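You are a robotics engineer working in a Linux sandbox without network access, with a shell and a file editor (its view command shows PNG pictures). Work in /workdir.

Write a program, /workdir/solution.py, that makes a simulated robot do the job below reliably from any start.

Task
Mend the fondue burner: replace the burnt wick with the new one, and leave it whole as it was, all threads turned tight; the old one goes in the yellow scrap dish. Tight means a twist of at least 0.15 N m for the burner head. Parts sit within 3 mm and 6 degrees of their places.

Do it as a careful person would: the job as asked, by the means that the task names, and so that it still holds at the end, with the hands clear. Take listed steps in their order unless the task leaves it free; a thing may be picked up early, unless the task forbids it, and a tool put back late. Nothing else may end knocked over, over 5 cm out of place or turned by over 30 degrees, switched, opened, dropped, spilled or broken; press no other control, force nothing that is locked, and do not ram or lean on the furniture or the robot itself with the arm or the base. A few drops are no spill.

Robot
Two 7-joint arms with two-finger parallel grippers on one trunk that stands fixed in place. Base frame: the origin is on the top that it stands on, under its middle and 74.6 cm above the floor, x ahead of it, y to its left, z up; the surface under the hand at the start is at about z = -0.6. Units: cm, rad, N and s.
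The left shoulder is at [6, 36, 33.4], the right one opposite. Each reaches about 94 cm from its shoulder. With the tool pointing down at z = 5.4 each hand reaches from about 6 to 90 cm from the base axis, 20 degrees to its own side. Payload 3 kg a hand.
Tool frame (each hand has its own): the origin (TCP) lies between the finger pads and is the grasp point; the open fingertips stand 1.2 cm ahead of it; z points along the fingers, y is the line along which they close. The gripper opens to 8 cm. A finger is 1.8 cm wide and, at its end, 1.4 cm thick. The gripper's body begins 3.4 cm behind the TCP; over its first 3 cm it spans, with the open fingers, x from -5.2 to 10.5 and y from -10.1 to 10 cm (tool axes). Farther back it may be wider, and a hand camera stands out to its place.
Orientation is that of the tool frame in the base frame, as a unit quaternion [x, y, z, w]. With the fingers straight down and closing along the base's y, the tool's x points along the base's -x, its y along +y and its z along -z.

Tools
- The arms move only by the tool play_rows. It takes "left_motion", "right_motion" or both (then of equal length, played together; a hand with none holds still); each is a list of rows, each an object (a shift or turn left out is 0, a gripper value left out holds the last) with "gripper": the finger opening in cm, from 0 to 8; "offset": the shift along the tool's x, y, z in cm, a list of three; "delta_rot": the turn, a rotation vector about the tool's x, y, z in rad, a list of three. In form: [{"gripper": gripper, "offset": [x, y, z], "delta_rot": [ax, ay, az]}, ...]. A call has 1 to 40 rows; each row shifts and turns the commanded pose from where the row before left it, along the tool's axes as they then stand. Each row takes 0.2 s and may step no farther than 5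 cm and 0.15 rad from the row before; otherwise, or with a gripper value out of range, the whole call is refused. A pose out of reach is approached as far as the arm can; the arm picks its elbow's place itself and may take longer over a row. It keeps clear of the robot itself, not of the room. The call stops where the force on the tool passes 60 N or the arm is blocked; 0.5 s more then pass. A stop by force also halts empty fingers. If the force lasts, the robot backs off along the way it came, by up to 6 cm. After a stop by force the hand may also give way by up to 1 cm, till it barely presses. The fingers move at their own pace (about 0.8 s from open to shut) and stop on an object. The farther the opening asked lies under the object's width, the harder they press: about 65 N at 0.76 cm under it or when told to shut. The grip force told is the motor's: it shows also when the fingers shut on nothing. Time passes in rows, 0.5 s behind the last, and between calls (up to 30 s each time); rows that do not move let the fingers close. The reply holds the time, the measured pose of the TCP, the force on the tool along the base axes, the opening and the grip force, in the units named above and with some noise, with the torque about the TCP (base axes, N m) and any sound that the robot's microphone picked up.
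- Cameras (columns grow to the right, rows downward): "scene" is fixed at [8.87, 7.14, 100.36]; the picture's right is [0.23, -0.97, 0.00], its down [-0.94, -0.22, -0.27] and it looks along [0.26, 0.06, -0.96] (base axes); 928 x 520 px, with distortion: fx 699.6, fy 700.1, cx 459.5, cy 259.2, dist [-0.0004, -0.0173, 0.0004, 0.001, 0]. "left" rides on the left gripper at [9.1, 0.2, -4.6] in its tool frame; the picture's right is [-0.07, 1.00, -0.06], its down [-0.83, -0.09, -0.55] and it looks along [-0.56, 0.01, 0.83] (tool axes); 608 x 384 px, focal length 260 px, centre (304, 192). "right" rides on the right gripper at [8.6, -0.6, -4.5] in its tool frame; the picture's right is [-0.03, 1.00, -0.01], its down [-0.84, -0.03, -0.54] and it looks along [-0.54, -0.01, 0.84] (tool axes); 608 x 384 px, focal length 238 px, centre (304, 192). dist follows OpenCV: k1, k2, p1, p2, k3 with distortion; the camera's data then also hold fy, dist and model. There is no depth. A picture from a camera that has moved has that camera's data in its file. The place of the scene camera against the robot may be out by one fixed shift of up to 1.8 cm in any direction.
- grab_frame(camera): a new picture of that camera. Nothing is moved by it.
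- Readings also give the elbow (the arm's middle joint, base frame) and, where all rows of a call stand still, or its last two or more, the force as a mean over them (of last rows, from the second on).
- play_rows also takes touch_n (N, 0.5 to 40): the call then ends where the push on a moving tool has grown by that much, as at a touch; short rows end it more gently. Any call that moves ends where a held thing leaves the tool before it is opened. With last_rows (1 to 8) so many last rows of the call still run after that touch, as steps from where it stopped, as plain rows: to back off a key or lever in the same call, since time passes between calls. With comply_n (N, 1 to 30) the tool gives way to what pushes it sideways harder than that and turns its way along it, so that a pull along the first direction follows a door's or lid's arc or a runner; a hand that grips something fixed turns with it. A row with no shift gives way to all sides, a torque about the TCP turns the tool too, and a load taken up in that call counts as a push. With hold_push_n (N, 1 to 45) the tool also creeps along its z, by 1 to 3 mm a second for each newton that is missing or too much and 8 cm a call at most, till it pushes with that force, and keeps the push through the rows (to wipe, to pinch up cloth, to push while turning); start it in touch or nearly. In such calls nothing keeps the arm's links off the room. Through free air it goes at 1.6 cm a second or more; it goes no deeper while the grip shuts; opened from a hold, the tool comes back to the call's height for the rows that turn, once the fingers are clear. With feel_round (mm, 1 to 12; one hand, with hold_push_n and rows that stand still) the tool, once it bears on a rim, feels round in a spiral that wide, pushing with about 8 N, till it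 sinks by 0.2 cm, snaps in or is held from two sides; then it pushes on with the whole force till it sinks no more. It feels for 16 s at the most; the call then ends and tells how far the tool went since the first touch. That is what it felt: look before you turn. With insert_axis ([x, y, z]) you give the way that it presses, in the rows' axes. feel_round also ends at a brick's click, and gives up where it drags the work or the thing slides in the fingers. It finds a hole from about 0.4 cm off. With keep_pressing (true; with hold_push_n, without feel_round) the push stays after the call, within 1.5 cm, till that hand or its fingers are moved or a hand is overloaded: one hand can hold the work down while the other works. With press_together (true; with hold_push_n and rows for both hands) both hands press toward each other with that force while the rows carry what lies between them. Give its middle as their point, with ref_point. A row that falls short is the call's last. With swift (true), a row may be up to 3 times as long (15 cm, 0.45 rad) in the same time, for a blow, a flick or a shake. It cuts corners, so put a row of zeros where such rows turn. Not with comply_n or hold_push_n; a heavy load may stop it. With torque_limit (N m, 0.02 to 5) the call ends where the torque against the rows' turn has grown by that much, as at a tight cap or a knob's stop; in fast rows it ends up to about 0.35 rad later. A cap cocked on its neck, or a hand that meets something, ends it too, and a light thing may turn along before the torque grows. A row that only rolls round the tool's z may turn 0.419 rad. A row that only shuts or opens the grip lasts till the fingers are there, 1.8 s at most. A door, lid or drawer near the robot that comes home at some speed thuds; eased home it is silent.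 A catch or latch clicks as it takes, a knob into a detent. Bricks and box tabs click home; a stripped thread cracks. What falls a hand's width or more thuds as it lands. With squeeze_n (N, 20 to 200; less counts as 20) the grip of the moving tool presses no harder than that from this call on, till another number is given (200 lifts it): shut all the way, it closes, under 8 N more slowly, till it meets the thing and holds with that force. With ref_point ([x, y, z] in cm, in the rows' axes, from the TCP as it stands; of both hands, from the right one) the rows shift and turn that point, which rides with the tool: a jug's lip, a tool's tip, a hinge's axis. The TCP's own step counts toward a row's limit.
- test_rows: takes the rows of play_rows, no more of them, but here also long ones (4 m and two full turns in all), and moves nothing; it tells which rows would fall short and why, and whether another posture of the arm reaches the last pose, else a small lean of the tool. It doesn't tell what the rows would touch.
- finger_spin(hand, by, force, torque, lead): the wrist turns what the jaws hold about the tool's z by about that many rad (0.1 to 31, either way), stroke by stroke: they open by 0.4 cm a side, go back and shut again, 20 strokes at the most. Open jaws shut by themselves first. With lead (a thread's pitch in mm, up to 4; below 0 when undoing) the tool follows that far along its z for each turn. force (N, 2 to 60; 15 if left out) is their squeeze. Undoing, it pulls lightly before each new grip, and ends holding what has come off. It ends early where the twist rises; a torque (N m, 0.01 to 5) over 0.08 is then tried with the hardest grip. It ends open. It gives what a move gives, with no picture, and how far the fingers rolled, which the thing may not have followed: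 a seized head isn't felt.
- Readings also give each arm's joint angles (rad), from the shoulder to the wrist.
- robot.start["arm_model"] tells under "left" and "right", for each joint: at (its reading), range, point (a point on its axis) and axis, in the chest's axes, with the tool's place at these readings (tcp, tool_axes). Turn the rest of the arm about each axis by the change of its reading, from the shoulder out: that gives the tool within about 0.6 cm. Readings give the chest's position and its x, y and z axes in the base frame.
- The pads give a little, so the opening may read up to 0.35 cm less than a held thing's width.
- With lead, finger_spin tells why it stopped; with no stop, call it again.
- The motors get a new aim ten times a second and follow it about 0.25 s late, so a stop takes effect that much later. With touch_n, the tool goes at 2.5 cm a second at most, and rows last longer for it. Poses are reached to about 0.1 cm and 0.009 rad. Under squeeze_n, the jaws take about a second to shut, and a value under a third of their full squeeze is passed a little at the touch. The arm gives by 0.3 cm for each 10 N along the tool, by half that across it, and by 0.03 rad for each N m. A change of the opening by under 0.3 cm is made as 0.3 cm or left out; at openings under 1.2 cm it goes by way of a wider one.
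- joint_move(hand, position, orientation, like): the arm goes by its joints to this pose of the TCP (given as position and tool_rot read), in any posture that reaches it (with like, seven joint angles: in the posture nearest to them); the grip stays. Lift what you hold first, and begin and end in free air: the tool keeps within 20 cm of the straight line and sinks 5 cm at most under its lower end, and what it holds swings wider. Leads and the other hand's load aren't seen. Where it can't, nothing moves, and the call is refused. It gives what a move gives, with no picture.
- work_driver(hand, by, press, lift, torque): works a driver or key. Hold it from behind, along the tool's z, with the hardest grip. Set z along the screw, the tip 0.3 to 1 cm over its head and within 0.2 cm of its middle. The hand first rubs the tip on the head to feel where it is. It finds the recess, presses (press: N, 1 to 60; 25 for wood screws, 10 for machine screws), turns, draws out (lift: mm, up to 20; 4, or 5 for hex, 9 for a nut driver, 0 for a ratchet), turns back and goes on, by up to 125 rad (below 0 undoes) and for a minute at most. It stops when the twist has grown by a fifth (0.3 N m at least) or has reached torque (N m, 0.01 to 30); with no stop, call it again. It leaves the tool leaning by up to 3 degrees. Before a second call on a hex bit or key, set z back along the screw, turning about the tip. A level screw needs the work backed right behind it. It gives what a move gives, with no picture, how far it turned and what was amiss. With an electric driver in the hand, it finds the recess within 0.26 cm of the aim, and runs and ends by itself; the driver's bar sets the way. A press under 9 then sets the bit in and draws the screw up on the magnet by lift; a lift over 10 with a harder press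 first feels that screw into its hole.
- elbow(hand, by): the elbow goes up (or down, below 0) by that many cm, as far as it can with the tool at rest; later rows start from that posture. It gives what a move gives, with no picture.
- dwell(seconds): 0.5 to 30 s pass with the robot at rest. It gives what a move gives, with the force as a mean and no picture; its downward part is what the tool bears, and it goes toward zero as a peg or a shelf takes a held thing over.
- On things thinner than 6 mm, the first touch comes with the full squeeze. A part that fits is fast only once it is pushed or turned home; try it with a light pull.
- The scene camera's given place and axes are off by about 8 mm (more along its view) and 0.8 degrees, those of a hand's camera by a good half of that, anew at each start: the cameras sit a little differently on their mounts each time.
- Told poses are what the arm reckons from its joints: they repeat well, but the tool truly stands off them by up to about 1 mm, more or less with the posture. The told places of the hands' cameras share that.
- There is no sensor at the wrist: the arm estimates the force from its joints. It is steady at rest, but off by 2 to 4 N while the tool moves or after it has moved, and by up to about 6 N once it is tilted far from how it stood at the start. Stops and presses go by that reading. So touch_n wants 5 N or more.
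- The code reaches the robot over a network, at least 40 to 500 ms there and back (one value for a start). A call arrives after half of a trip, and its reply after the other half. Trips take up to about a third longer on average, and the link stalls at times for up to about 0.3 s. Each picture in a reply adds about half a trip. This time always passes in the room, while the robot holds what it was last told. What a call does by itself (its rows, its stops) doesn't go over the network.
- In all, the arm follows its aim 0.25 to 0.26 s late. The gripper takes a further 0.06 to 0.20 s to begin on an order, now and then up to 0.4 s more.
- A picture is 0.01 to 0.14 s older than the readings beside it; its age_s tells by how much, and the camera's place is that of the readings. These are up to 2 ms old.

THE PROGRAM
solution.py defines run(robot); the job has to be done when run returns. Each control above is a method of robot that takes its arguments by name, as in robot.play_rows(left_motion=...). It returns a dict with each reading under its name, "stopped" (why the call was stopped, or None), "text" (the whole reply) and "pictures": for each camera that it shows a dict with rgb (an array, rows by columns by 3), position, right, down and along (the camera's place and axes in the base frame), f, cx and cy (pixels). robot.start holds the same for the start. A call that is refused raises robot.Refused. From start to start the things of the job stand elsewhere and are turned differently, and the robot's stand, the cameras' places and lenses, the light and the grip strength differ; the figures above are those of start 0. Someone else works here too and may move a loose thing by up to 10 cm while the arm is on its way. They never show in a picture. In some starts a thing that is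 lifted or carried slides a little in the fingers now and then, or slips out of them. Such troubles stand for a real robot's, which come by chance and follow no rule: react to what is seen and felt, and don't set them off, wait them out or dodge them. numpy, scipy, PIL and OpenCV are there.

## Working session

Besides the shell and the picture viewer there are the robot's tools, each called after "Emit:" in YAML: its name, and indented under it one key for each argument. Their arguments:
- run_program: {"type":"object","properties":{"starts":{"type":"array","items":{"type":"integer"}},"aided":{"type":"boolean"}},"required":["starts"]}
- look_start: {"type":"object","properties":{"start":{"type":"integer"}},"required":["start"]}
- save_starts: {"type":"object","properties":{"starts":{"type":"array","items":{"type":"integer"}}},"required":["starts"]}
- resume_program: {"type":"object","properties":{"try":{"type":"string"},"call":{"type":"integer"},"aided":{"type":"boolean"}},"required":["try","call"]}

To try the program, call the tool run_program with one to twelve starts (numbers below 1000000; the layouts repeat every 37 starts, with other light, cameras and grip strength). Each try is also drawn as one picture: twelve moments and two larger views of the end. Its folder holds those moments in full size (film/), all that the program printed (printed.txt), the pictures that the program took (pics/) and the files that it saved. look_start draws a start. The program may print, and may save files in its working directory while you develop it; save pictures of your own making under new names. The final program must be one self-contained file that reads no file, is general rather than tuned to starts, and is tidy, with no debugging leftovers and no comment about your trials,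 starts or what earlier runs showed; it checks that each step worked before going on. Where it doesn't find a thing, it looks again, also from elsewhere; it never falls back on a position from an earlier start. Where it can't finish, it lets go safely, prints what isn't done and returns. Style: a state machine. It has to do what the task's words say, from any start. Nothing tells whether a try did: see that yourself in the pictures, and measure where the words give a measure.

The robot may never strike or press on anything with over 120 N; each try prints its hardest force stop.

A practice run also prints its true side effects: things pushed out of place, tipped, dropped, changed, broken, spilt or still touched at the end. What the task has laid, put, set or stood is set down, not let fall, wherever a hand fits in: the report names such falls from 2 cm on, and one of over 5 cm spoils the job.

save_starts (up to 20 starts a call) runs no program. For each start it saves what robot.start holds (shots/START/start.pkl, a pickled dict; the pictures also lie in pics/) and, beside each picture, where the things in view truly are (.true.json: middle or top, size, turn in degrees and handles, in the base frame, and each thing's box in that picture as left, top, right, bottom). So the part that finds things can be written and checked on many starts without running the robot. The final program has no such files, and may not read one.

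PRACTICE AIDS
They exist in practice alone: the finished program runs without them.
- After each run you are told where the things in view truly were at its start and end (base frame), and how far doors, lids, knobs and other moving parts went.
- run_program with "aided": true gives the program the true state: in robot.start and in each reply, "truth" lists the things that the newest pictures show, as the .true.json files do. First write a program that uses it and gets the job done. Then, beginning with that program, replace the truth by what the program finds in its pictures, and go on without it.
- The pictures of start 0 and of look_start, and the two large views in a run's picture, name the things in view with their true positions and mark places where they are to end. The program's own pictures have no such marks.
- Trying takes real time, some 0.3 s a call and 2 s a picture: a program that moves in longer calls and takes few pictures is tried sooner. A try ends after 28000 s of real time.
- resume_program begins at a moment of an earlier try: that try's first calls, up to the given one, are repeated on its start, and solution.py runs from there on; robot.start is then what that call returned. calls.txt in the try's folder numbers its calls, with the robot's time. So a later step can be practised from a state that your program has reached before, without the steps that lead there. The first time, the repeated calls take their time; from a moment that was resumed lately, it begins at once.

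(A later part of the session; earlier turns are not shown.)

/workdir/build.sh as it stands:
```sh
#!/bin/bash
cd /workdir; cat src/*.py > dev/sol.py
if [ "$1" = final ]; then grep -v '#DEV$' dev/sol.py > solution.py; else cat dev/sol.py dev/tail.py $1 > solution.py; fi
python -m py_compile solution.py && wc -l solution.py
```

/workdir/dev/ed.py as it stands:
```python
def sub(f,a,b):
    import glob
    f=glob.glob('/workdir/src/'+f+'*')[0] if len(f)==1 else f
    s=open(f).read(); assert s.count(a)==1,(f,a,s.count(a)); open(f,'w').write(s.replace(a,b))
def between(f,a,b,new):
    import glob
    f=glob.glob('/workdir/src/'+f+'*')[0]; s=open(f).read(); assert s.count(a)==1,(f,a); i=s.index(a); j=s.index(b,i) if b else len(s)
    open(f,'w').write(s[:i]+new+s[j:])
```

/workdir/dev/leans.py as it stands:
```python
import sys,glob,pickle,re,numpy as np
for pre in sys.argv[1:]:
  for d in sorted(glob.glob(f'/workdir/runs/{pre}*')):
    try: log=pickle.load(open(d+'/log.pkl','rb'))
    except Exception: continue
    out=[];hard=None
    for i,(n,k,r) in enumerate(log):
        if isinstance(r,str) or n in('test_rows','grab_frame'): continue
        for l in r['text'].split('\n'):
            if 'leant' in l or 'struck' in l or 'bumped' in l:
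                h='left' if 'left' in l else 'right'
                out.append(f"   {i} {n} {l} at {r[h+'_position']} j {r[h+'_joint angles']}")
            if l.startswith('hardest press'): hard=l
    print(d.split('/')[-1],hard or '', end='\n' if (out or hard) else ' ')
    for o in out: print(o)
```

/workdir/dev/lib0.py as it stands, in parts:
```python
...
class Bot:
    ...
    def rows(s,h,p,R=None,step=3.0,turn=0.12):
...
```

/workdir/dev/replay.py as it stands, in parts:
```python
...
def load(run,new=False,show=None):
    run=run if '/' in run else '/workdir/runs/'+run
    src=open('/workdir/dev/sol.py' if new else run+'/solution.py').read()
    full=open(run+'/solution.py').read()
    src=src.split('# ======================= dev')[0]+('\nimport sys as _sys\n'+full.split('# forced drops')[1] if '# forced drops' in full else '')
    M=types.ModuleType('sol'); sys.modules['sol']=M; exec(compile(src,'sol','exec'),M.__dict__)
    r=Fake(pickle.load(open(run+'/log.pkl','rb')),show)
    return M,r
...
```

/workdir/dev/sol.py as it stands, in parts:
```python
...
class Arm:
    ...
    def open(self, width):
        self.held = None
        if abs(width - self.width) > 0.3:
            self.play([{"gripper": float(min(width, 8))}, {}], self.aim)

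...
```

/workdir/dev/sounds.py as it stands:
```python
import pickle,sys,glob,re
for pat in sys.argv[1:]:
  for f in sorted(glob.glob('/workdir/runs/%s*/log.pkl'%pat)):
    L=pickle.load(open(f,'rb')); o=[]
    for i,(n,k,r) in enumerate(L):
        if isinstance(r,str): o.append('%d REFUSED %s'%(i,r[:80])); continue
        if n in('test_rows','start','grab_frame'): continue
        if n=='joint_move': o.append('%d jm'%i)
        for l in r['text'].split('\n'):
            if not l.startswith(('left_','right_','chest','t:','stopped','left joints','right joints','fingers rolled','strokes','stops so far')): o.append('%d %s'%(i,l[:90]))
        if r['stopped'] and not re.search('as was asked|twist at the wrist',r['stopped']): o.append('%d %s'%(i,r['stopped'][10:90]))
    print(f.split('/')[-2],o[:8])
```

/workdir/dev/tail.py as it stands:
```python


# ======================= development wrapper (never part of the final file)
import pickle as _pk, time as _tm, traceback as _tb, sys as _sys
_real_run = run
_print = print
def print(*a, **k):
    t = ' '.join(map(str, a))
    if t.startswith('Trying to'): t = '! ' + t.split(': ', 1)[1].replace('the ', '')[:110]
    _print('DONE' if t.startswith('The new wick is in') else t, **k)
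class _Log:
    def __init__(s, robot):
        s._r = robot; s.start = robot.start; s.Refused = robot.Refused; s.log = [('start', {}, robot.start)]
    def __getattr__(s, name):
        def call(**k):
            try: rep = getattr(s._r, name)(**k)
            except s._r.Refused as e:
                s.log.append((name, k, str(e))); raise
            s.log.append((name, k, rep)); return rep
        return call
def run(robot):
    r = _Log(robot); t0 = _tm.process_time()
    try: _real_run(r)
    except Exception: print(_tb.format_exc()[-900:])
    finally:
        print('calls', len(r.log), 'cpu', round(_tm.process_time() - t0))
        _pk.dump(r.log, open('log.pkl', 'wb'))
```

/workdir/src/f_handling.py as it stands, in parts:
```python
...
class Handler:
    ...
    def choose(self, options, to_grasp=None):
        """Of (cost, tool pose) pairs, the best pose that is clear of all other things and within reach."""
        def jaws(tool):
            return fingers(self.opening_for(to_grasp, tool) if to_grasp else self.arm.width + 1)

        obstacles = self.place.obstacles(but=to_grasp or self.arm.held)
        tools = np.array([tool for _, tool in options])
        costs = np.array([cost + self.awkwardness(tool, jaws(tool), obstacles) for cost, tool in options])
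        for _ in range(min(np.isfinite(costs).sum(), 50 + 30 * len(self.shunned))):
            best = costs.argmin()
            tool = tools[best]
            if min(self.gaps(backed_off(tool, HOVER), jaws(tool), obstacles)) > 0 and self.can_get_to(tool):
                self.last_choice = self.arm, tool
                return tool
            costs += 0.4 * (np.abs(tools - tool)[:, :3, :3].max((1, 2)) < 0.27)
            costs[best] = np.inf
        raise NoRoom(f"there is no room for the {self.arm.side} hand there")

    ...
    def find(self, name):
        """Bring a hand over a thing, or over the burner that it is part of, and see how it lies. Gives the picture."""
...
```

```bash
cd /workdir && python dev/leans.py 067; cat > dev/moves.py <<'E'
import pickle,sys,numpy as np
from scipy.spatial.transform import Rotation as R
log=pickle.load(open(f'/workdir/runs/{sys.argv[1]}/log.pkl','rb')); a,b=map(int,sys.argv[2].split(',')); t=0
for i,(n,k,r) in enumerate(log):
    if not a<=i<=b or isinstance(r,str) or n=='start': continue
    if n=='test_rows': t+=1; continue
    if n=='grab_frame': print(i,'grab'); continue
    h=k.get('hand') or ('left' if 'left_motion' in k else 'right'); z=R.from_quat(r[h+'_tool_rot']).as_matrix()[:,2]
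    print(i,f'({t} tests)' if t else '',r[h+'_position'],'tilt %.2f toward %.0f'%(np.arccos(-z[2].clip(-1,1)),np.degrees(np.arctan2(-z[1],-z[0]))),'w',r[h+'_width'],'j5-7',r[h+'_joint angles'][4:],(r['stopped'] or '')[:70],[l[:90] for l in r['text'].split('\n') if 'leant' in l or 'reach' in l] or ''); t=0
E
python dev/moves.py 067_start202 0,150 | head -50
python - <<'E'
import glob,json,numpy as np
seen={}
for f in glob.glob('/workdir/shots/*/pics/*.true.json')+glob.glob('/workdir/shots/*/*.true.json'):
    d=json.load(open(f)); d=d if isinstance(d,list) else d.get('things',[])
    for t in d:
        if t['name']=='new wick':
            c=np.array(t.get('centre') or t.get('middle')); seen[f.split('/')[3]]=(round(min(np.hypot(c[0]-6,c[1]-s) for s in(36,-36)),1),c.tolist())
print(len(seen),sorted((v,k) for k,v in seen.items())[:10])
E
```

```text
067_start202  3 (2 tests) [12.19, 17.87, 14.84] tilt 0.51 toward -100 w 4.39 j5-7 [-1.55, 0.126, -1.806]  
4 grab
26 (21 tests) [12.18, 17.87, 14.84] tilt 0.51 toward -100 w 4.81 j5-7 [-1.55, 0.126, -1.806]  
28 (1 tests) [21.32, 14.2, 13.77] tilt 0.54 toward -90 w 4.81 j5-7 [0.155, -0.22, -1.538]  
29  [12.29, 22.38, 6.08] tilt 0.54 toward -91 w 4.81 j5-7 [0.37, -0.333, -1.511]  
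30 grab
40 (9 tests) [12.14, 22.21, 6.45] tilt 0.60 toward -103 w 4.81 j5-7 [0.689, -0.475, -1.379]  
41  [12.47, 23.81, 4.11] tilt 0.60 toward -103 w 4.81 j5-7 [0.668, -0.478, -1.382]  
42  [12.64, 24.44, 3.17] tilt 0.60 toward -103 w 4.81 j5-7 [0.66, -0.476, -1.382]  
43  [12.62, 24.43, 3.16] tilt 0.60 toward -103 w 3.43 j5-7 [0.66, -0.478, -1.381]  
44  [12.16, 22.64, 5.9] tilt 0.60 toward -103 w 3.43 j5-7 [0.675, -0.475, -1.368]  
92 (47 tests) [11.81, 20.89, 8.48] tilt 0.60 toward -103 w 3.43 j5-7 [0.695, -0.459, -1.356]  
96 (3 tests) [29.79, -4.15, 7.22] tilt 0.60 toward -80 w 3.43 j5-7 [-0.024, -0.267, -1.293]  
97 grab
99 (1 tests) [29.81, -4.16, 7.21] tilt 0.60 toward -80 w 3.43 j5-7 [-0.028, -0.258, -1.293]  
100  [29.78, -4.16, 4.84] tilt 0.60 toward -80 w 3.43 j5-7 [-0.03, -0.318, -1.335]  
101  [29.75, -4.14, 3.87] tilt 0.60 toward -80 w 3.43 j5-7 [-0.031, -0.339, -1.349] stopped in row 14 (right hand): the force on the tool changed by as mu 
102  [29.75, -4.14, 3.87] tilt 0.60 toward -80 w 4.42 j5-7 [-0.031, -0.339, -1.349]  
103  [30.17, -6.3, 7.15] tilt 0.60 toward -80 w 4.42 j5-7 [-0.089, -0.237, -1.306]  
104  [30.16, -6.2, 44.07] tilt 0.60 toward -80 w 4.42 j5-7 [-0.133, 0.92, -0.721]  
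105  [30.18, -6.34, 44.05] tilt 0.61 toward -80 w 4.42 j5-7 [0.597, 1.061, -1.295]  
106  [38.52, -55.78, 44.12] tilt 0.00 toward 71 w 4.42 j5-7 [-0.152, 1.381, -0.66]  
107  [38.53, -55.78, 44.12] tilt 0.00 toward 71 w 4.42 j5-7 [-0.152, 1.381, -0.66]  
108  [31.01, 9.05, 43.87] tilt 0.00 toward -37 w 4.42 j5-7 [0.077, 1.33, -0.859]  
110 (1 tests) [29.78, -4.29, 17.6] tilt 0.00 toward 50 w 4.42 j5-7 [0.127, 0.588, -0.909]  
111 grab
113 (1 tests) [29.78, -4.29, 17.61] tilt 0.00 toward 50 w 4.81 j5-7 [0.129, 0.588, -0.909]  
114  [29.77, -4.31, 7.81] tilt 0.00 toward 50 w 4.81 j5-7 [-0.209, 0.276, -0.667]  
115 grab
117 (1 tests) [29.76, -4.31, 7.82] tilt 0.00 toward 50 w 4.81 j5-7 [-0.209, 0.276, -0.667]  
118  [29.77, -4.25, 5.01] tilt 0.00 toward 50 w 4.81 j5-7 [-0.339, 0.204, -0.569]  
119  [29.74, -4.29, 3.88] tilt 0.00 toward 50 w 4.81 j5-7 [-0.382, 0.173, -0.536]  
120  [29.74, -4.29, 3.88] tilt 0.00 toward 50 w 3.43 j5-7 [-0.38, 0.173, -0.538]  
121  [29.72, -4.32, 7.1] tilt 0.00 toward 23 w 3.43 j5-7 [-0.248, 0.257, -0.637]  
123 (1 tests) [31.09, 9.01, 15.47] tilt 0.00 toward 91 w 3.43 j5-7 [-0.182, 0.627, -1.04]  
124 grab
126 (1 tests) [31.1, 8.92, 8.99] tilt 0.00 toward 90 w 3.43 j5-7 [-0.33, 0.49, -0.934]  
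127 grab
129 (1 tests) [31.13, 8.94, 8.64] tilt 0.00 toward -26 w 3.43 j5-7 [-0.332, 0.476, -0.935]  
130  [31.14, 8.92, 7.75] tilt 0.00 toward -26 w 3.43 j5-7 [-0.351, 0.461, -0.923]  
131  [31.09, 8.92, 5.81] tilt 0.00 toward -26 w 3.43 j5-7 [-0.391, 0.424, -0.894] stopped in row 23 (right hand): the force on the tool changed by as mu 
132  [31.09, 8.92, 5.8] tilt 0.00 toward -26 w 4.42 j5-7 [-0.391, 0.424, -0.894]  
133  [31.15, 8.92, 9.83] tilt 0.00 toward -26 w 4.42 j5-7 [-0.309, 0.501, -0.953]  
134 grab
135  [31.14, 8.9, 16.83] tilt 0.00 toward -26 w 4.42 j5-7 [-0.147, 0.648, -1.066]  
136 grab
60 [((np.float64(13.4), [11.7, 23.9, 1.0]), '17'), ((np.float64(13.7), [13.3, 24.4, 1.6]), '5012'), ((np.float64(14.2), [12.5, 23.4, 0.5]), '33'), ((np.float64(15.1), [16.6, 25.3, 2.5]), '10'), ((np.float64(15.1), [16.6, 25.3, 2.5]), '5005'), ((np.float64(18.5), [18.0, 21.9, 0.8]), '30'), ((np.float64(18.9), [12.8, 18.4, 1.1]), '41'), ((np.float64(18.9), [20.2, 23.6, 1.7]), '36'), ((np.float64(18.9), [22.6, 26.9, 2.0]), '28'), ((np.float64(19.0), [19.8, 23.0, 2.5]), '12')]
```

```bash
cd /workdir && python - <<'E'
import sys; sys.path.insert(0,'dev')
from ed import *
sub('f','''        for _ in range(min(np.isfinite(costs).sum(), 50 + 30 * len(self.shunned))):
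''','''        patience = 50 + 30 * len(self.shunned)
        for _ in range(min(np.isfinite(costs).sum(), patience)):
''')
E
./build.sh
```

```text
1899 solution.py
```

Emit:
run_program:
  starts: [239,276,313,350,218,255,292,329,232,269]
  aided: false

```text
start 239: the program ran to its end; ended at 1011 s after 540 calls; force stops 0; side effects: none; picture: runs/068_start239/film.png
truly, at the start (base frame, cm): new wick middle [11.9, 24.0, 1.0], turned -168.0 degrees; snuffer middle [31.0, 9.1, 7.6], turned -82.0 degrees; pot support middle [32.2, 9.3, 10.0], turned -82.0 degrees; burner head middle [31.0, 9.1, 5.1], turned -82.0 degrees; yellow scrap dish top [29.2, 27.0, 1.1], turned -172.0 degrees; fondue burner leaflet middle [57.9, 17.5, 12.8], turned -79.0 degrees; burner stand middle [31.0, 9.1, 5.6], turned -82.0 degrees; green work board middle [31.0, 9.1, 0.1], turned -82.0 degrees; scrap dish middle [29.2, 27.0, 1.7], turned 8.0 degrees
truly, at the end (base frame, cm): snuffer middle [31.1, 9.1, 7.6], turned -112.0 degrees; pot support middle [32.2, 9.3, 10.0], turned -83.0 degrees; burner head middle [31.1, 9.1, 5.1], turned 109.0 degrees; burnt wick middle [29.2, 27.1, 2.5], turned -89.0 degrees; yellow scrap dish top [29.2, 27.1, 1.1], turned -172.0 degrees
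loosen 32 19 21 10 15
! right hand did not get to where it was sent: out of reach.
tight 13 -0.11 10 3 -3 22 40 75
turned -0.02
DONE
calls 541 cpu 75

start 276: the program ran to its end; ended at 881 s after 1223 calls; force stops 0; side effects: the hand isn't clear of fb wick; picture: runs/068_start276/film.png
truly, at the start (base frame, cm): new wick middle [13.0, 24.2, 1.5], turned -164.0 degrees; snuffer middle [31.0, 9.1, 7.6], turned -82.0 degrees; pot support middle [32.2, 9.3, 10.0], turned -82.0 degrees; burner head middle [31.0, 9.1, 5.1], turned -82.0 degrees; yellow scrap dish top [29.2, 27.0, 1.1], turned -172.0 degrees; fondue burner leaflet middle [57.9, 17.5, 12.8], turned -79.0 degrees; burner stand middle [31.0, 9.1, 5.6], turned -82.0 degrees; scrap dish middle [29.2, 27.0, 1.7], turned 8.0 degrees; green work board middle [31.0, 9.1, 0.1], turned -82.0 degrees
truly, at the end (base frame, cm): new wick middle [12.6, 22.5, 1.0], turned -153.0 degrees; snuffer middle [23.6, -2.9, 2.1], turned -147.0 degrees; pot support middle [36.5, -14.4, 1.3], turned -90.0 degrees; burner head middle [36.5, -1.1, 2.6], turned -135.0 degrees; burnt wick middle [29.4, 27.1, 2.5], turned -90.0 degrees; yellow scrap dish top [29.2, 27.1, 1.1], turned -172.0 degrees; scrap dish middle [29.2, 27.1, 1.7], turned 8.0 degrees; burner stand middle [31.1, 9.2, 5.6], turned -82.0 degrees; green work board middle [31.0, 9.2, 0.1], turned -82.0 degrees
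loosen 29 26 25 29 12
! there is no room for right hand there.
While getting clear: the right hand did not get to where it was sent: out of reach.
! there is no room for right hand there.
While getting clear: the right hand did not get to where it was sent: out of reach.
! there is no room for right hand there.
While getting clear: the right hand did not get to where it was sent: out of reach.
! there is no room for right hand there.
While getting clear: the right hand did not get to where it was sent: out of reach.
! there is no room for right hand there.
While getting clear: the right hand did not get to where it was sent: out of reach.
! there is no room for right hand there.
While getting clear: the right hand did not get to where it was sent: out of reach.
! there is no room for right hand there.
While getting clear: the right hand did not get to where it was sent: out of reach.
! there is no room for right hand there.
While getting clear: the right hand did not get to where it was sent: out of reach.
! there is no room for right hand there.
While getting clear: the right hand did not get to where it was sent: out of reach.
! there is no room for right hand there.
While getting clear: the right hand did not get to where it was sent: out of reach.
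While getting clear: there is no room for the right hand there.
While getting clear: the right hand did not get to where it was sent: out of reach.
While getting clear: the right hand did not get to where it was sent: out of reach.
Not done: put the new wick in; screw the burner head on; tighten the burner head; put the snuffer back; put the pot support back; turn the burner back to how it stood; look the work over; take the hands away.
calls 1224 cpu 57

start 313: the program ran to its end; ended at 1013 s after 519 calls; force stops 0; side effects: none; picture: runs/068_start313/film.png
truly, at the start (base frame, cm): new wick middle [12.1, 24.0, 1.0], turned -155.0 degrees; snuffer middle [31.0, 9.1, 7.6], turned -82.0 degrees; pot support middle [32.2, 9.3, 10.0], turned -82.0 degrees; burner head middle [31.0, 9.1, 5.1], turned -82.0 degrees; yellow scrap dish top [29.2, 27.0, 1.1], turned -172.0 degrees; fondue burner leaflet middle [57.9, 17.5, 12.8], turned -79.0 degrees; burner stand middle [31.0, 9.1, 5.6], turned -82.0 degrees; green work board middle [31.0, 9.1, 0.1], turned -82.0 degrees; scrap dish middle [29.2, 27.0, 1.7], turned 8.0 degrees
truly, at the end (base frame, cm): snuffer middle [31.1, 9.2, 7.6], turned -81.0 degrees; pot support middle [32.3, 9.3, 10.0], turned -82.0 degrees; burner head middle [31.1, 9.2, 5.1], turned 97.0 degrees; burnt wick middle [29.3, 27.2, 2.5], turned -90.0 degrees; yellow scrap dish top [29.2, 27.1, 1.1], turned -172.0 degrees
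loosen 34 5 -5 -1 5
tight 29 -0.09 -3 -10 -2 22 60 71
turned -0.0
DONE
calls 520 cpu 69

start 350: the program ran to its end; ended at 907 s after 572 calls; force stops 0; side effects: none; picture: runs/068_start350/film.png
truly, at the start (base frame, cm): new wick middle [12.3, 24.2, 1.0], turned -163.0 degrees; snuffer middle [31.0, 9.1, 7.6], turned -82.0 degrees; pot support middle [32.2, 9.3, 10.0], turned -82.0 degrees; burner head middle [31.0, 9.1, 5.1], turned -82.0 degrees; yellow scrap dish top [29.2, 27.0, 1.1], turned -172.0 degrees; fondue burner leaflet middle [57.9, 17.5, 12.8], turned -79.0 degrees; burner stand middle [31.0, 9.1, 5.6], turned -82.0 degrees; green work board middle [31.0, 9.1, 0.1], turned -82.0 degrees; scrap dish middle [29.2, 27.0, 1.7], turned 8.0 degrees
truly, at the end (base frame, cm): snuffer middle [31.1, 9.1, 7.6], turned -72.0 degrees; pot support middle [32.3, 9.3, 10.0], turned -82.0 degrees; burner head middle [31.1, 9.1, 5.1], turned 118.0 degrees; burnt wick middle [29.3, 27.1, 2.5], turned -90.0 degrees; yellow scrap dish top [29.2, 27.1, 1.1], turned -172.0 degrees
loosen 31 25 14 3 9
! right hand did not get to where it was sent: out of reach.
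tight 20 -0.1 32 31 31 44 51 63
! pot support slipped out of fingers.
turned 0.0
DONE
calls 573 cpu 70

start 218: the program ran to its end; ended at 1020 s after 608 calls; force stops 0; side effects: none; picture: runs/068_start218/film.png
truly, at the start (base frame, cm): new wick middle [12.8, 23.4, 0.5], turned -144.0 degrees; snuffer middle [24.6, 4.6, 6.9], turned -103.0 degrees; pot support middle [25.6, 4.4, 9.2], turned -103.0 degrees; burner head middle [24.6, 4.6, 4.5], turned -103.0 degrees; fondue burner leaflet middle [53.1, 7.1, 12.4], turned -98.0 degrees; scrap dish middle [31.2, 27.7, 1.3], turned 81.0 degrees
truly, at the end (base frame, cm): snuffer middle [24.6, 4.2, 6.9], turned -93.0 degrees; pot support middle [25.6, 4.0, 9.2], turned -102.0 degrees; burner head middle [24.6, 4.3, 4.5], turned 53.0 degrees; burnt wick middle [31.1, 27.7, 2.1], turned -92.0 degrees
loosen 28 7 9 14 13
! burner head slipped out of fingers.
tight 66 0.03 44 49 45 49 57 65
turned 0.01
DONE
calls 609 cpu 98

start 255: the program ran to its end; ended at 996 s after 513 calls; force stops 0; side effects: none; picture: runs/068_start255/film.png
truly, at the start (base frame, cm): new wick middle [12.5, 23.3, 0.5], turned -142.0 degrees; snuffer middle [24.6, 4.6, 6.9], turned -103.0 degrees; pot support middle [25.6, 4.3, 9.2], turned -103.0 degrees; burner head middle [24.6, 4.6, 4.5], turned -103.0 degrees; yellow scrap dish top [31.2, 27.6, 0.7], turned -99.0 degrees; fondue burner leaflet middle [53.1, 7.1, 12.4], turned -98.0 degrees; scrap dish middle [31.2, 27.6, 1.3], turned 81.0 degrees
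truly, at the end (base frame, cm): snuffer middle [24.7, 4.7, 6.9], turned -81.0 degrees; pot support middle [25.8, 4.3, 9.2], turned -106.0 degrees; burner head middle [24.8, 4.7, 4.5], turned 33.0 degrees; burnt wick middle [31.1, 27.5, 2.1], turned -91.0 degrees; yellow scrap dish top [31.2, 27.6, 0.7], turned -99.0 degrees
loosen 29 19 3 -9 -1
tight 24 0.02 20 20 18 25 58 68
! snuffer is no longer where it was.
turned -0.06
DONE
calls 514 cpu 133

start 292: the program ran to its end; ended at 1112 s after 512 calls; force stops 2, the hardest at 117 N; side effects: none; picture: runs/068_start292/film.png
truly, at the start (base frame, cm): new wick middle [12.7, 23.3, 0.5], turned -142.0 degrees; snuffer middle [24.6, 4.6, 6.9], turned -103.0 degrees; pot support middle [25.6, 4.3, 9.2], turned -103.0 degrees; burner head middle [24.6, 4.6, 4.5], turned -103.0 degrees; yellow scrap dish top [31.2, 27.6, 0.7], turned -99.0 degrees; fondue burner leaflet middle [53.1, 7.1, 12.4], turned -98.0 degrees; scrap dish middle [31.2, 27.6, 1.3], turned 81.0 degrees
truly, at the end (base frame, cm): snuffer middle [24.5, 4.7, 6.9], turned -128.0 degrees; pot support middle [25.5, 4.2, 9.2], turned -118.0 degrees; burner head middle [24.5, 4.7, 4.5], turned -84.0 degrees; burnt wick middle [31.3, 27.7, 2.1], turned -91.0 degrees
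loosen 50 37 7 14 28
tight 31 0.02 11 21 21 41 47 74
turned -0.28
DONE
calls 513 cpu 95

start 329: the program ran to its end; ended at 1098 s after 615 calls; force stops 1, the hardest at 60 N; side effects: none; picture: runs/068_start329/film.png
truly, at the start (base frame, cm): new wick middle [12.9, 23.3, 0.5], turned -142.0 degrees; snuffer middle [24.6, 4.6, 6.9], turned -103.0 degrees; pot support middle [25.6, 4.3, 9.2], turned -103.0 degrees; burner head middle [24.6, 4.6, 4.5], turned -103.0 degrees; yellow scrap dish top [31.2, 27.6, 0.7], turned -99.0 degrees; fondue burner leaflet middle [53.1, 7.1, 12.4], turned -98.0 degrees; scrap dish middle [31.2, 27.6, 1.3], turned 81.0 degrees; burner stand middle [24.6, 4.6, 4.9], turned -103.0 degrees; green work board middle [24.6, 4.6, -0.3], turned -103.0 degrees
truly, at the end (base frame, cm): snuffer middle [24.2, 5.0, 6.9], turned -118.0 degrees; pot support middle [25.1, 4.7, 9.2], turned -110.0 degrees; burner head middle [24.1, 5.1, 4.5], turned -159.0 degrees; burnt wick middle [31.4, 27.6, 2.1], turned -90.0 degrees; yellow scrap dish top [31.2, 27.7, 0.7], turned -99.0 degrees
loosen 27 27 13 17 -7
! burner head slipped out of fingers.
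! burner head has not run down its thread.
tight 44 -0.1 28 30 32 52 54 65
turned -0.14
DONE
calls 616 cpu 120

start 232: the program ran to its end; ended at 1118 s after 643 calls; force stops 0; side effects: none; picture: runs/068_start232/film.png
truly, at the start (base frame, cm): new wick middle [16.6, 25.3, 2.5], turned 141.0 degrees; snuffer middle [23.1, 5.6, 7.8], turned -98.0 degrees; pot support middle [24.2, 5.5, 10.0], turned -98.0 degrees; burner head middle [23.1, 5.6, 5.4], turned -98.0 degrees; yellow scrap dish top [30.1, 29.1, 1.5], turned -96.0 degrees; fondue burner leaflet middle [52.9, 15.6, 13.2], turned -101.0 degrees; burner stand middle [23.1, 5.6, 5.8], turned -98.0 degrees; green work board middle [23.1, 5.6, 0.5], turned -98.0 degrees; scrap dish middle [30.1, 29.1, 2.1], turned 84.0 degrees
truly, at the end (base frame, cm): snuffer middle [23.1, 5.6, 7.8], turned -116.0 degrees; pot support middle [24.1, 5.4, 10.0], turned -107.0 degrees; burner head middle [23.1, 5.6, 5.4], turned 139.0 degrees; burnt wick middle [29.9, 29.1, 2.9], turned -90.0 degrees; yellow scrap dish top [30.1, 29.1, 1.5], turned -96.0 degrees
loosen 28 19 3 -1 -11
! there is no room for right hand there.
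! there is no room for right hand there.
! there is no room for right hand there.
! there is no room for right hand there.
tight 33 0.07 23 28 35 36 37 71
turned -0.15
DONE
calls 644 cpu 117

start 269: the program ran to its end; ended at 1063 s after 508 calls; force stops 0; side effects: none; picture: runs/068_start269/film.png
truly, at the start (base frame, cm): new wick middle [16.6, 25.3, 2.5], turned 141.0 degrees; snuffer middle [23.1, 5.6, 7.8], turned -98.0 degrees; pot support middle [24.2, 5.5, 10.0], turned -98.0 degrees; burner head middle [23.1, 5.6, 5.4], turned -98.0 degrees; yellow scrap dish top [30.1, 29.1, 1.5], turned -96.0 degrees; fondue burner leaflet middle [52.9, 15.6, 13.2], turned -101.0 degrees; burner stand middle [23.1, 5.6, 5.8], turned -98.0 degrees; green work board middle [23.1, 5.6, 0.5], turned -98.0 degrees; scrap dish middle [30.1, 29.1, 2.1], turned 84.0 degrees
truly, at the end (base frame, cm): snuffer middle [23.2, 5.7, 7.8], turned -109.0 degrees; pot support middle [24.3, 5.5, 10.0], turned -98.0 degrees; burner head middle [23.1, 5.7, 5.4], turned 5.0 degrees; burnt wick middle [30.1, 29.1, 2.9], turned -90.0 degrees; yellow scrap dish top [30.1, 29.2, 1.5], turned -96.0 degrees
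loosen 33 21 8 9 -4
tight 32 0.04 22 28 26 34 59 92
turned -0.01
DONE
calls 509 cpu 97
```

```bash
cd /workdir; python dev/leans.py 068 | cut -c1-300; python dev/sounds.py 068 | cut -c1-400
```

```text
068_start218  068_start232  068_start239  068_start255  068_start269  068_start276  068_start292  068_start313  068_start329  068_start350  
068_start218 ['362  row 3 (left hand): the held thing left the tool; the commanded pose is now the ', '531 jm']
068_start232 ['5 jm', '28 jm', '30 jm', '388 jm', '502 jm', '596 jm', '628 jm', '630 jm']
068_start239 ['295 right hand out of reach, approached as far as the arm can: row 11 (row 11: the arm would m']
068_start255 ['333 jm', '371 jm']
068_start269 ['5 jm', '27 jm', '461 jm', '493 jm', '495 jm']
068_start276 ['334 right hand out of reach, approached as far as the arm can: row 3 (row 3: the arm would mee', '335 right hand out of reach, approached as far as the arm can: row 1 (row 1: the arm would mee', '415 right hand out of reach, approached as far as the arm can: row 3 (row 3: the arm would mee', '416 right hand out of reach, approached as far as the arm can: row 1 (row 1: the arm would 
068_start292 ['41 jm', '136  row 2 (left hand): the force on the tool passed its limit at 72 N (the readings', '203  row 6 (left hand): the force on the tool passed its limit at 117 N (the reading', '509 jm', '512 jm']
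068_start313 []
068_start329 ['353  row 7 (left hand): the held thing left the tool; the commanded pose is now the ', '379 on the tool passed its limit at 60 N (the readings are from after the stop); the', '387 jm', '390 jm', '539 jm']
068_start350 ['5 jm', '27 jm', '30 jm', '128 jm', '302 right hand out of reach, approached as far as the arm can: row 11 (row 11: the arm would m', '532  row 9 (right hand): the held thing left the tool; the commanded pose is now the']
```

```bash
cd /workdir && python dev/replay.py 068_start292 -c 120,208 2>&1 | grep -v " test \|twist_at_rest" | cut -c1-200 | sed 's/<remove_head//;s/j3,7.*row/ row/;s/j3,7.*//' | awk 'NR<=16 || ($1>=186)'; python - <<'E'
import pickle
log=pickle.load(open('/workdir/runs/068_start292/log.pkl','rb'))
for i in (135,136,201,202,203):
    n,k,r=log[i]; print(i,n,{a:(b if a!='left_motion' else (len(b),b[0])) for a,b in k.items()},r['left_joint angles'],r['stopped'])
log=pickle.load(open('/workdir/runs/068_start329/log.pkl','rb'))
for i in (378,379):
    n,k,r=log[i]; print(i,n,str(k)[:200],r['left_position'],r['left_ft_force'],r['stopped'])
E
```

```text
120 t269 l feel_to<close_on<grasp<loosen_head [24.56, 4.6, 7.45] F [-0.2, -1.0, 1.0] Tz 0.06 w 3.8 
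121 t271 l feel_to<close_on<grasp<loosen_head [24.48, 4.64, 6.82] F [-0.1, -0.2, 1.7] Tz -0.02 w 3.8  row 8 (left hand): TOUCH 
122 t273 l move<close_on<grasp<loosen_head [24.51, 4.65, 6.95] F [-0.3, -0.4, 1.1] Tz 0.05 w 3.8 
123 t274 l shut<close_on<grasp<loosen_head [24.5, 4.65, 6.94] F [-0.2, -0.3, 1.7] Tz 0.03 w 2.44 
132 t296 l bear<loosen<loosen_head [24.5, 4.64, 6.94] F [-4.3, 6.9, 31.5] Tz 0.04 w 2.44 
133 t298 l roll<loosen<loosen_head [24.51, 4.64, 6.95] F [-3.5, 7.1, 30.0] Tz -0.33 w 2.44 
134 t300 l bear<loosen<loosen_head [24.51, 4.63, 6.95] F [-5.9, 10.2, 47.0] Tz -0.14 w 2.44 
135 t302 l roll<loosen<loosen_head [24.52, 4.63, 6.95] F [-5.1, 8.9, 41.9] Tz -0.03 w 2.44 
136 t303 l bear<loosen<loosen_head [24.47, 4.62, 6.98] F [0.5, 0.5, 0.3] Tz -0.01 w 2.44  row 2 (left hand): the force on the tool passed its limit at 72 N (the readings are from afte
137 t305 l bear<loosen<loosen_head [24.48, 4.61, 6.94] F [-8.7, 10.4, 53.1] Tz 0.04 w 2.44 
138 t307 l roll<loosen<loosen_head [24.49, 4.61, 6.95] F [-7.6, 11.5, 48.7] Tz -0.1 w 2.44 
139 t309 l roll<loosen<loosen_head [24.49, 4.6, 6.96] F [-6.5, 12.1, 50.5] Tz -0.24 w 2.44 
   >>> 139 loosen 50 37 7 14 28
140 t311 l bear<loosen<loosen_head [24.49, 4.61, 6.97] F [0.3, 0.8, 0.8] Tz -0.02 w 2.44 
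141 t313 l open<let_go<loosen_head [24.49, 4.6, 6.96] F [-0.3, 0.5, 0.1] Tz 0.08 w 3.45 
142 t315 l move<let_go<loosen_head [24.53, 4.59, 10.98] F [0.6, 0.3, 0.0] Tz -0.1 w 3.45 
186 t410 l bear<turn_back<unscrew<pick_up<remove_ [24.29, 4.57, 7.28] F [0.5, 1.4, 5.7] Tz 0.05 w 2.41 
187 t412 l bear<turn_back<unscrew<pick_up<remove_ [24.29, 4.57, 7.28] F [1.2, -0.7, -0.5] Tz 0.05 w 2.38 
188 t414 l open<shift_grip<unscrew<pick_up<remove [24.29, 4.57, 7.28] F [0.9, -0.2, -0.3] Tz 0.0 w 3.8 
189 t419 l move<shift_grip<unscrew<pick_up [24.51, 4.41, 7.57] F [0.2, -0.4, 0.4] Tz -0.06 w 3.8 
190 t420 l feel_to<close_on<shift_grip<unscrew [24.51, 4.41, 7.57] F [0.3, -0.4, 0.5] Tz -0.07 w 3.8 
191 t422 l feel_to<close_on<shift_grip<unscrew [24.5, 4.42, 7.18] F [0.7, 0.1, 1.2] Tz 0.18 w 3.8  row 6 (left hand): TOUCH 
192 t423 l move<close_on<shift_grip<unscrew [24.51, 4.44, 7.29] F [1.0, 0.5, 0.4] Tz 0.07 w 3.8 
193 t425 l shut<close_on<shift_grip<unscrew<pick_ [24.51, 4.46, 7.29] F [1.0, 1.6, 1.1] Tz 0.04 w 2.41 
194 t427 l bear<turn_back<unscrew<pick_up<remove_ [24.51, 4.45, 7.29] F [-2.0, 6.6, 18.9] Tz 0.04 w 2.41 
195 t432 l roll<turn_back<unscrew<pick_up<remove_ [24.37, 4.39, 7.32] F [-3.1, -1.0, 6.4] Tz 0.01 w 2.41 
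196 t435 l bear<turn_back<unscrew<pick_up<remove_ [24.38, 4.41, 7.32] F [-2.4, -1.3, 3.6] Tz 0.03 w 2.41 
197 t437 l open<shift_grip<unscrew<pick_up<remove [24.37, 4.41, 7.32] F [0.6, 0.2, 0.6] Tz 0.05 w 3.8 
198 t442 l move<shift_grip<unscrew<pick_up [24.58, 4.55, 7.48] F [0.2, 0.5, 0.7] Tz -0.1 w 3.8 
199 t443 l feel_to<close_on<shift_grip<unscrew [24.57, 4.55, 7.48] F [0.1, 0.5, 0.7] Tz -0.1 w 3.8 
200 t445 l feel_to<close_on<shift_grip<unscrew [24.55, 4.49, 7.22] F [0.2, 0.6, 0.6] Tz 0.03 w 3.8  row 7 (left hand): TOUCH 
201 t446 l move<close_on<shift_grip<unscrew [24.5, 4.58, 7.31] F [0.0, 0.2, 0.1] Tz -0.01 w 3.8 
202 t448 l shut<close_on<shift_grip<unscrew<pick_ [24.51, 4.56, 7.36] F [1.5, -2.2, 0.4] Tz 0.08 w 2.41 
203 t450 l bear<turn_back<unscrew<pick_up<remove_ [24.46, 4.49, 7.38] F [1.1, 0.8, 1.0] Tz -0.03 w 2.41  row 6 (left hand): the force on the tool passed its limit at 117 N (the reading
204 t453 l bear<turn_back<unscrew<pick_up<remove_ [24.46, 4.45, 7.31] F [-2.1, 5.3, 17.3] Tz 0.04 w 2.41 
205 t458 l roll<turn_back<unscrew<pick_up<remove_ [24.42, 4.5, 7.31] F [-3.2, 1.7, 6.2] Tz 0.02 w 2.41 
206 t461 l bear<turn_back<unscrew<pick_up<remove_ [24.42, 4.44, 7.31] F [-0.8, 1.6, 11.7] Tz -0.12 w 2.41 
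207 t463 l bear<turn_back<unscrew<pick_up<remove_ [24.4, 4.42, 7.4] F [1.1, -1.0, -0.7] Tz -0.08 w 2.41 
208 t465 l open<shift_grip<unscrew<pick_up<remove [24.41, 4.42, 7.4] F [1.1, -1.0, -0.4] Tz -0.07 w 3.8 
log ends
135 play_rows {'left_motion': (4, {'offset': [0, 0, -0.0017904931097838224], 'delta_rot': [0, 0, -0.0375]})} [0.271, 0.171, 0.649, 2.8, -0.482, 0.23, -0.641] None
136 play_rows {'left_motion': (7, {'offset': [0, 0, np.float64(0.04061243998804013)]})} [0.269, 0.169, 0.653, 2.803, -0.471, 0.229, -0.642] stopped in row 2 (left hand): the force on the tool passed its limit at 72 N (the readings are from after the stop); the commanded pose is now the measured one
201 play_rows {'left_motion': (2, {'offset': [3.552713678800501e-15, 1.7763568394002505e-15, -0.08000000000000185], 'delta_rot': [-9.55822551898558e-21, 2.3474967753583475e-20, 5.028522893730794e-18]})} [0.433, 0.134, 0.529, 2.813, -0.312, 0.225, -1.773] None
202 play_rows {'left_motion': (2, {'gripper': 0}), 'squeeze_n': 200} [0.431, 0.133, 0.531, 2.813, -0.309, 0.227, -1.775] None
203 play_rows {'left_motion': (7, {'offset': [0, 0, np.float64(0.1079544819221497)]})} [0.435, 0.133, 0.531, 2.81, -0.312, 0.236, -1.77] stopped in row 6 (left hand): the force on the tool passed its limit at 117 N (the readings are from after the stop); the commanded pose is now the measured one
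378 play_rows {'left_motion': [{'offset': [-0.0002967862150686784, -0.00026294446516672565, 0.09663204745133136], 'delta_rot': [-2.0920574404193937e-05, -5.513380840666496e-06, 1.7340226946729198e-06]}, {'offset':  [24.52, 4.73, 7.32] [-0.9, -0.2, -0.1] stopped in row 20 (left hand): the force on the tool changed by as much as was asked; the commanded pose now lies on the row's line, as far along as the tool got
379 finger_spin {'hand': 'left', 'by': 16, 'force': 40, 'lead': 3.0, 'torque': 0.08} [24.2, 5.16, 7.18] [-2.3, 2.2, -0.1] the force on the tool passed its limit at 60 N (the readings are from after the stop); the commanded pose is now the measured one
```

```bash
cd /workdir && python dev/moves.py 068_start276 250,420 | cut -c1-220; python - <<'E'
import pickle
log=pickle.load(open('/workdir/runs/068_start276/log.pkl','rb'))
for i in (300,333): print(log[i][2]['text'][:330])
E
python dev/moves.py 068_start239 280,345 | cut -c1-200 | head -16
```

```text
251 (1 tests) [29.41, 27.23, 17.95] tilt 0.00 toward -30 w 4.39 j5-7 [-0.386, 0.944, -0.649]  
252 grab
255 (2 tests) [11.84, 17.67, 14.67] tilt 0.49 toward -100 w 4.39 j5-7 [-1.527, 0.141, -1.829]  
256 grab
274 (17 tests) [11.85, 17.67, 14.67] tilt 0.49 toward -100 w 4.81 j5-7 [-1.527, 0.14, -1.829]  
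276 (1 tests) [16.07, 19.97, 11.36] tilt 0.44 toward -73 w 4.81 j5-7 [0.007, -0.002, -1.412]  
277  [12.55, 22.65, 6.16] tilt 0.44 toward -73 w 4.81 j5-7 [-0.021, -0.093, -1.33]  
278 grab
281 (2 tests) [11.66, 22.01, 6.32] tilt 0.62 toward -105 w 4.81 j5-7 [0.588, -0.485, -1.033]  
282  [12.15, 23.6, 4.0] tilt 0.62 toward -105 w 4.81 j5-7 [0.565, -0.489, -1.031]  
283  [12.3, 24.24, 3.02] tilt 0.62 toward -105 w 4.81 j5-7 [0.559, -0.487, -1.031]  
284  [12.29, 24.26, 3.03] tilt 0.62 toward -105 w 3.51 j5-7 [0.559, -0.487, -1.031]  
285  [11.81, 22.44, 5.74] tilt 0.62 toward -105 w 3.51 j5-7 [0.576, -0.485, -1.026]  
334 (48 tests) [11.63, 21.74, 6.79] tilt 0.62 toward -105 w 3.49 j5-7 [0.614, -0.489, -1.061]  ['right hand out of reach, approached as far as the arm can: row 3 (row 3: the arm would mee']
335  [11.62, 21.74, 6.79] tilt 0.62 toward -105 w 3.49 j5-7 [0.614, -0.489, -1.061]  ['right hand out of reach, approached as far as the arm can: row 1 (row 1: the arm would mee']
336  [11.87, 22.46, 5.68] tilt 0.62 toward -106 w 3.49 j5-7 [0.607, -0.501, -1.063]  
415 (78 tests) [11.6, 21.64, 6.73] tilt 0.62 toward -106 w 3.49 j5-7 [0.644, -0.508, -1.098]  ['right hand out of reach, approached as far as the arm can: row 3 (row 3: the arm would mee']
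416  [11.59, 21.65, 6.73] tilt 0.62 toward -106 w 3.49 j5-7 [0.644, -0.506, -1.098]  ['right hand out of reach, approached as far as the arm can: row 1 (row 1: the arm would mee']
417  [11.79, 22.49, 5.72] tilt 0.62 toward -106 w 3.49 j5-7 [0.635, -0.506, -1.1]  
right hand would fall short: row 1, 2, 3, 4, 5, 6, 7 (row 1: the arm would meet the robot's body; short by 3.4 cm and 0.0 rad; another posture of the arm reaches the last pose)
right hand would fall short: row 1, 2, 3, 4, 5, 6, 7, 8, 9 (row 1: the arm would meet the robot's body; short by 3.4 cm and 0.0 rad; another posture of the arm reaches the last pose)
292 (12 tests) [10.6, 17.39, 14.85] tilt 0.50 toward -100 w 4.8 j5-7 [-1.529, 0.089, -1.768]  
294 (1 tests) [23.75, 10.32, 13.5] tilt 0.60 toward -101 w 4.8 j5-7 [2.512, -0.002, -2.653]  
295  [13.23, 20.56, 9.86] tilt 0.60 toward -101 w 4.8 j5-7 [2.824, -0.059, -2.679]  ['right hand out of reach, approached as far as the arm can: row 11 (row 11: the arm would m']
296  [23.71, 7.88, 14.6] tilt 0.43 toward -111 w 4.8 j5-7 [-0.799, -0.115, -2.496]  
297  [10.75, 17.31, 14.86] tilt 0.50 toward -99 w 4.8 j5-7 [-0.321, -0.162, -2.751]  
298  [10.44, 15.84, 17.68] tilt 0.50 toward -99 w 4.8 j5-7 [-0.34, -0.101, -2.747]  
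301 (2 tests) [10.74, 17.41, 14.87] tilt 0.50 toward -100 w 4.8 j5-7 [-0.328, -0.148, -2.745]  
302 grab
331 (28 tests) [16.57, 19.44, 12.48] tilt 0.45 toward -60 w 4.8 j5-7 [0.934, 0.274, -1.581]  
332  [12.75, 22.5, 6.45] tilt 0.45 toward -60 w 4.8 j5-7 [0.998, 0.14, -1.621]  
333 grab
```

```bash
cd /workdir && cat > dev/stops.py <<'E'
import sys,glob,pickle,re,numpy as np
nb=0;nr=0
for pre in sys.argv[1:]:
  for d in sorted(glob.glob(f'/workdir/runs/{pre}*')):
    try: log=pickle.load(open(d+'/log.pkl','rb'))
    except Exception: continue
    nr+=1
    for i,(n,k,r) in enumerate(log):
        if isinstance(r,str) or n in('test_rows','grab_frame','start'): continue
        h=k.get('hand') or ('left' if 'left_motion' in k else 'right'); rows=k.get(h+'_motion',[])
        nb+=len(rows)==7 and rows[-1]=={}
        m=re.search(r'(row \d+)?[^;]*passed its limit at (\d+)',r['stopped'] or '')
        if m:
            p=log[i-1][2]
            print(d.split('/')[-1],i,n,len(rows),str(rows[:1]).replace('np.float64','')[:60],re.findall(r'row \d+|at \d+ N',r['stopped']),'before',p.get(h+'_position'),p.get(h+'_ft_force'),p.get(h+'_width'),p.get(h+'_grip_force'))
print(nr,'runs',nb,'bear calls')
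E
python dev/stops.py 03 04 05 06 | cut -c1-260
```

```text
031_start7 184 play_rows 8 [{'offset': [0.0009609554989111757, -0.005439891761085391, - ['row 8', 'at 67 N'] before None None None None
036_start33 401 play_rows 3 [{}] ['row 3', 'at 78 N'] before [24.89, 4.6, 7.75] [0.9, 0.1, -1.1] 2.44 32.5
045_start31 110 play_rows 12 [{'offset': [-0.003164426113891672, 0.0012869772882382335, - ['row 12', 'at 72 N'] before None None None None
045_start31 216 play_rows 18 [{'offset': [-1.7763568394002505e-15, 3.552713678800501e-15, ['row 17', 'at 146 N'] before [20.03, -1.91, 16.78] [1.3, 1.0, 0.4] 4.47 0.1
045_start31 362 play_rows 17 [{'offset': [1.7763568394002505e-15, -3.552713678800501e-15, ['row 17', 'at 83 N'] before None None None None
045_start31 792 play_rows 18 [{'offset': [3.552713678800501e-15, -3.552713678800501e-15,  ['row 18', 'at 89 N'] before None None None None
045_start31 1131 play_rows 20 [{'offset': [1.7763568394002505e-15, -3.552713678800501e-15, ['row 17', 'at 81 N'] before None None None None
068_start292 136 play_rows 7 [{'offset': [0, 0, (0.04061243998804013)]}] ['row 2', 'at 72 N'] before [24.52, 4.63, 6.95] [-5.1, 8.9, 41.9] 2.44 59.7
068_start292 203 play_rows 7 [{'offset': [0, 0, (0.1079544819221497)]}] ['row 6', 'at 117 N'] before [24.51, 4.56, 7.36] [1.5, -2.2, 0.4] 2.41 60.1
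068_start329 379 finger_spin 0 [] ['at 60 N'] before [24.52, 4.73, 7.32] [-0.9, -0.2, -0.1] 2.46 47.9
133 runs 4391 bear calls
```

```bash
cd /workdir && cat > solution.py <<'E'
def run(robot):
    s = robot.start
    print(s["left_position"], s["left_ft_force"], s["left_grip_force"])
    robot.grab_frame(camera="left")
    for k in range(3):
        for i in range(5):
            r = robot.play_rows(left_motion=[{"offset": [0, 0, 0.108]}] + [{}] * 3)
            print(r["left_position"], r["left_ft_force"], r["left_width"], (r["stopped"] or "")[:80])
        r = robot.play_rows(left_motion=[{"offset": [0, 0, -0.108]}] * 5 + [{}] * 3)
        print('up', r["left_position"], r["left_ft_force"], r["left_width"], (r["stopped"] or "")[:80])
E
```

```text
(no output)
```

Emit:
resume_program:
  try: "068_start292"
  call: 202

```text
start 292: the program ran to its end; ended at 483 s after 19 calls; force stops 1, the hardest at 72 N; side effects: fb head is still touched; picture: runs/069_start292/film.png
truly, at the start (base frame, cm): new wick middle [12.7, 23.3, 0.5], turned -142.0 degrees; snuffer middle [24.6, 4.6, 6.9], turned -103.0 degrees; pot support middle [25.6, 4.3, 9.2], turned -103.0 degrees; burner head middle [24.6, 4.6, 4.5], turned -103.0 degrees; yellow scrap dish top [31.2, 27.6, 0.7], turned -99.0 degrees; fondue burner leaflet middle [53.1, 7.1, 12.4], turned -98.0 degrees; scrap dish middle [31.2, 27.6, 1.3], turned 81.0 degrees
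truly, at the end (base frame, cm): new wick middle [12.7, 23.3, 0.5], turned -142.0 degrees; snuffer middle [16.9, -7.3, 1.6], turned -129.0 degrees; pot support middle [25.0, -18.0, 0.8], turned -90.0 degrees; burner head middle [24.4, 4.5, 5.0], turned 118.0 degrees; burner stand middle [24.4, 4.5, 4.9], turned -100.0 degrees; green work board middle [24.6, 4.6, -0.3], turned -103.0 degrees; scrap dish middle [31.2, 27.6, 1.3], turned 81.0 degrees; fondue burner leaflet middle [53.1, 7.1, 12.4], turned -98.0 degrees
[24.52, 4.56, 7.36] [1.5, -2.2, 0.4] 60.4
[24.5, 4.5, 7.33] [0.7, -0.4, 1.3] 2.41 
[24.52, 4.5, 7.32] [0.3, 0.8, 5.2] 2.41 
[24.52, 4.5, 7.31] [-2.5, 2.7, 11.8] 2.41 
[24.51, 4.49, 7.31] [-3.0, 3.0, 12.2] 2.41 
[24.51, 4.49, 7.31] [-3.5, 4.2, 17.2] 2.41 
up [24.49, 4.48, 7.41] [-0.6, 0.0, -1.2] 2.41 
[24.48, 4.49, 7.33] [-0.1, -0.2, -0.9] 2.41 
[24.49, 4.48, 7.32] [0.5, -0.8, 0.7] 2.41 
[24.5, 4.48, 7.32] [-0.9, 1.4, 8.1] 2.41 
[24.5, 4.47, 7.32] [-1.8, 2.8, 12.5] 2.41 
[24.5, 4.47, 7.32] [-2.6, 4.1, 17.0] 2.41 
up [24.5, 4.5, 7.43] [0.5, -0.5, -1.5] 2.41 
[24.49, 4.48, 7.33] [0.8, -0.6, -1.0] 2.41 
[24.49, 4.47, 7.33] [0.6, 0.5, 3.3] 2.41 
[24.5, 4.47, 7.32] [-0.7, 2.0, 8.0] 2.41 
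[24.5, 4.47, 7.32] [-1.2, 3.4, 12.3] 2.41 
[24.5, 4.47, 7.32] [-2.2, 4.4, 16.6] 2.41 
up [24.52, 4.46, 7.42] [0.8, -0.6, -1.7] 2.41
```

```bash
cd /workdir && cat > solution.py <<'E'
def run(robot):
    def p(rows, **k):
        r = robot.play_rows(left_motion=rows, **k)
        if r["stopped"]: print('\n', r["text"][r["text"].find("chest axes"):][90:600])
        return r
    for k in range(14):
        r = p([{"offset": [0, 0, 0.1079544819221497]}] * 4 + [{}] * 3)
        print(r["left_position"][2], r["left_ft_force"][2], end=' | ')
        if not r["stopped"]: r = p([{"offset": [0, 0, -0.1079544819221497]}] * 4 + [{}] * 3)
E
```

```text
(no output)
```

Emit:
resume_program:
  try: "068_start292"
  call: 202

```text
start 292: the program ran to its end; ended at 512 s after 27 calls; force stops 1, the hardest at 117 N; side effects: fb head is still touched; picture: runs/070_start292/film.png
truly, at the start (base frame, cm): new wick middle [12.7, 23.3, 0.5], turned -142.0 degrees; snuffer middle [24.6, 4.6, 6.9], turned -103.0 degrees; pot support middle [25.6, 4.3, 9.2], turned -103.0 degrees; burner head middle [24.6, 4.6, 4.5], turned -103.0 degrees; yellow scrap dish top [31.2, 27.6, 0.7], turned -99.0 degrees; fondue burner leaflet middle [53.1, 7.1, 12.4], turned -98.0 degrees; scrap dish middle [31.2, 27.6, 1.3], turned 81.0 degrees
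truly, at the end (base frame, cm): new wick middle [12.7, 23.3, 0.5], turned -142.0 degrees; snuffer middle [16.9, -7.3, 1.6], turned -129.0 degrees; pot support middle [25.0, -18.0, 0.8], turned -90.0 degrees; burner head middle [24.4, 4.4, 4.9], turned 118.0 degrees; burner stand middle [24.4, 4.5, 4.9], turned -100.0 degrees; green work board middle [24.6, 4.6, -0.3], turned -103.0 degrees; scrap dish middle [31.2, 27.6, 1.3], turned 81.0 degrees; fondue burner leaflet middle [53.1, 7.1, 12.4], turned -98.0 degrees

 e hardest at 117 N
stopped in row 6 (left hand): the force on the tool passed its limit at 117 N (the readings are from after the stop); the commanded pose is now the measured one
7.38 1.0 | 7.34 17.3 | 7.34 17.1 | 7.34 17.3 | 7.34 17.7 | 7.34 17.2 | 7.34 17.8 | 7.34 18.1 | 7.35 18.2 | 7.35 18.2 | 7.35 18.4 | 7.35 18.4 | 7.35 18.6 | 7.35 18.7 |
```

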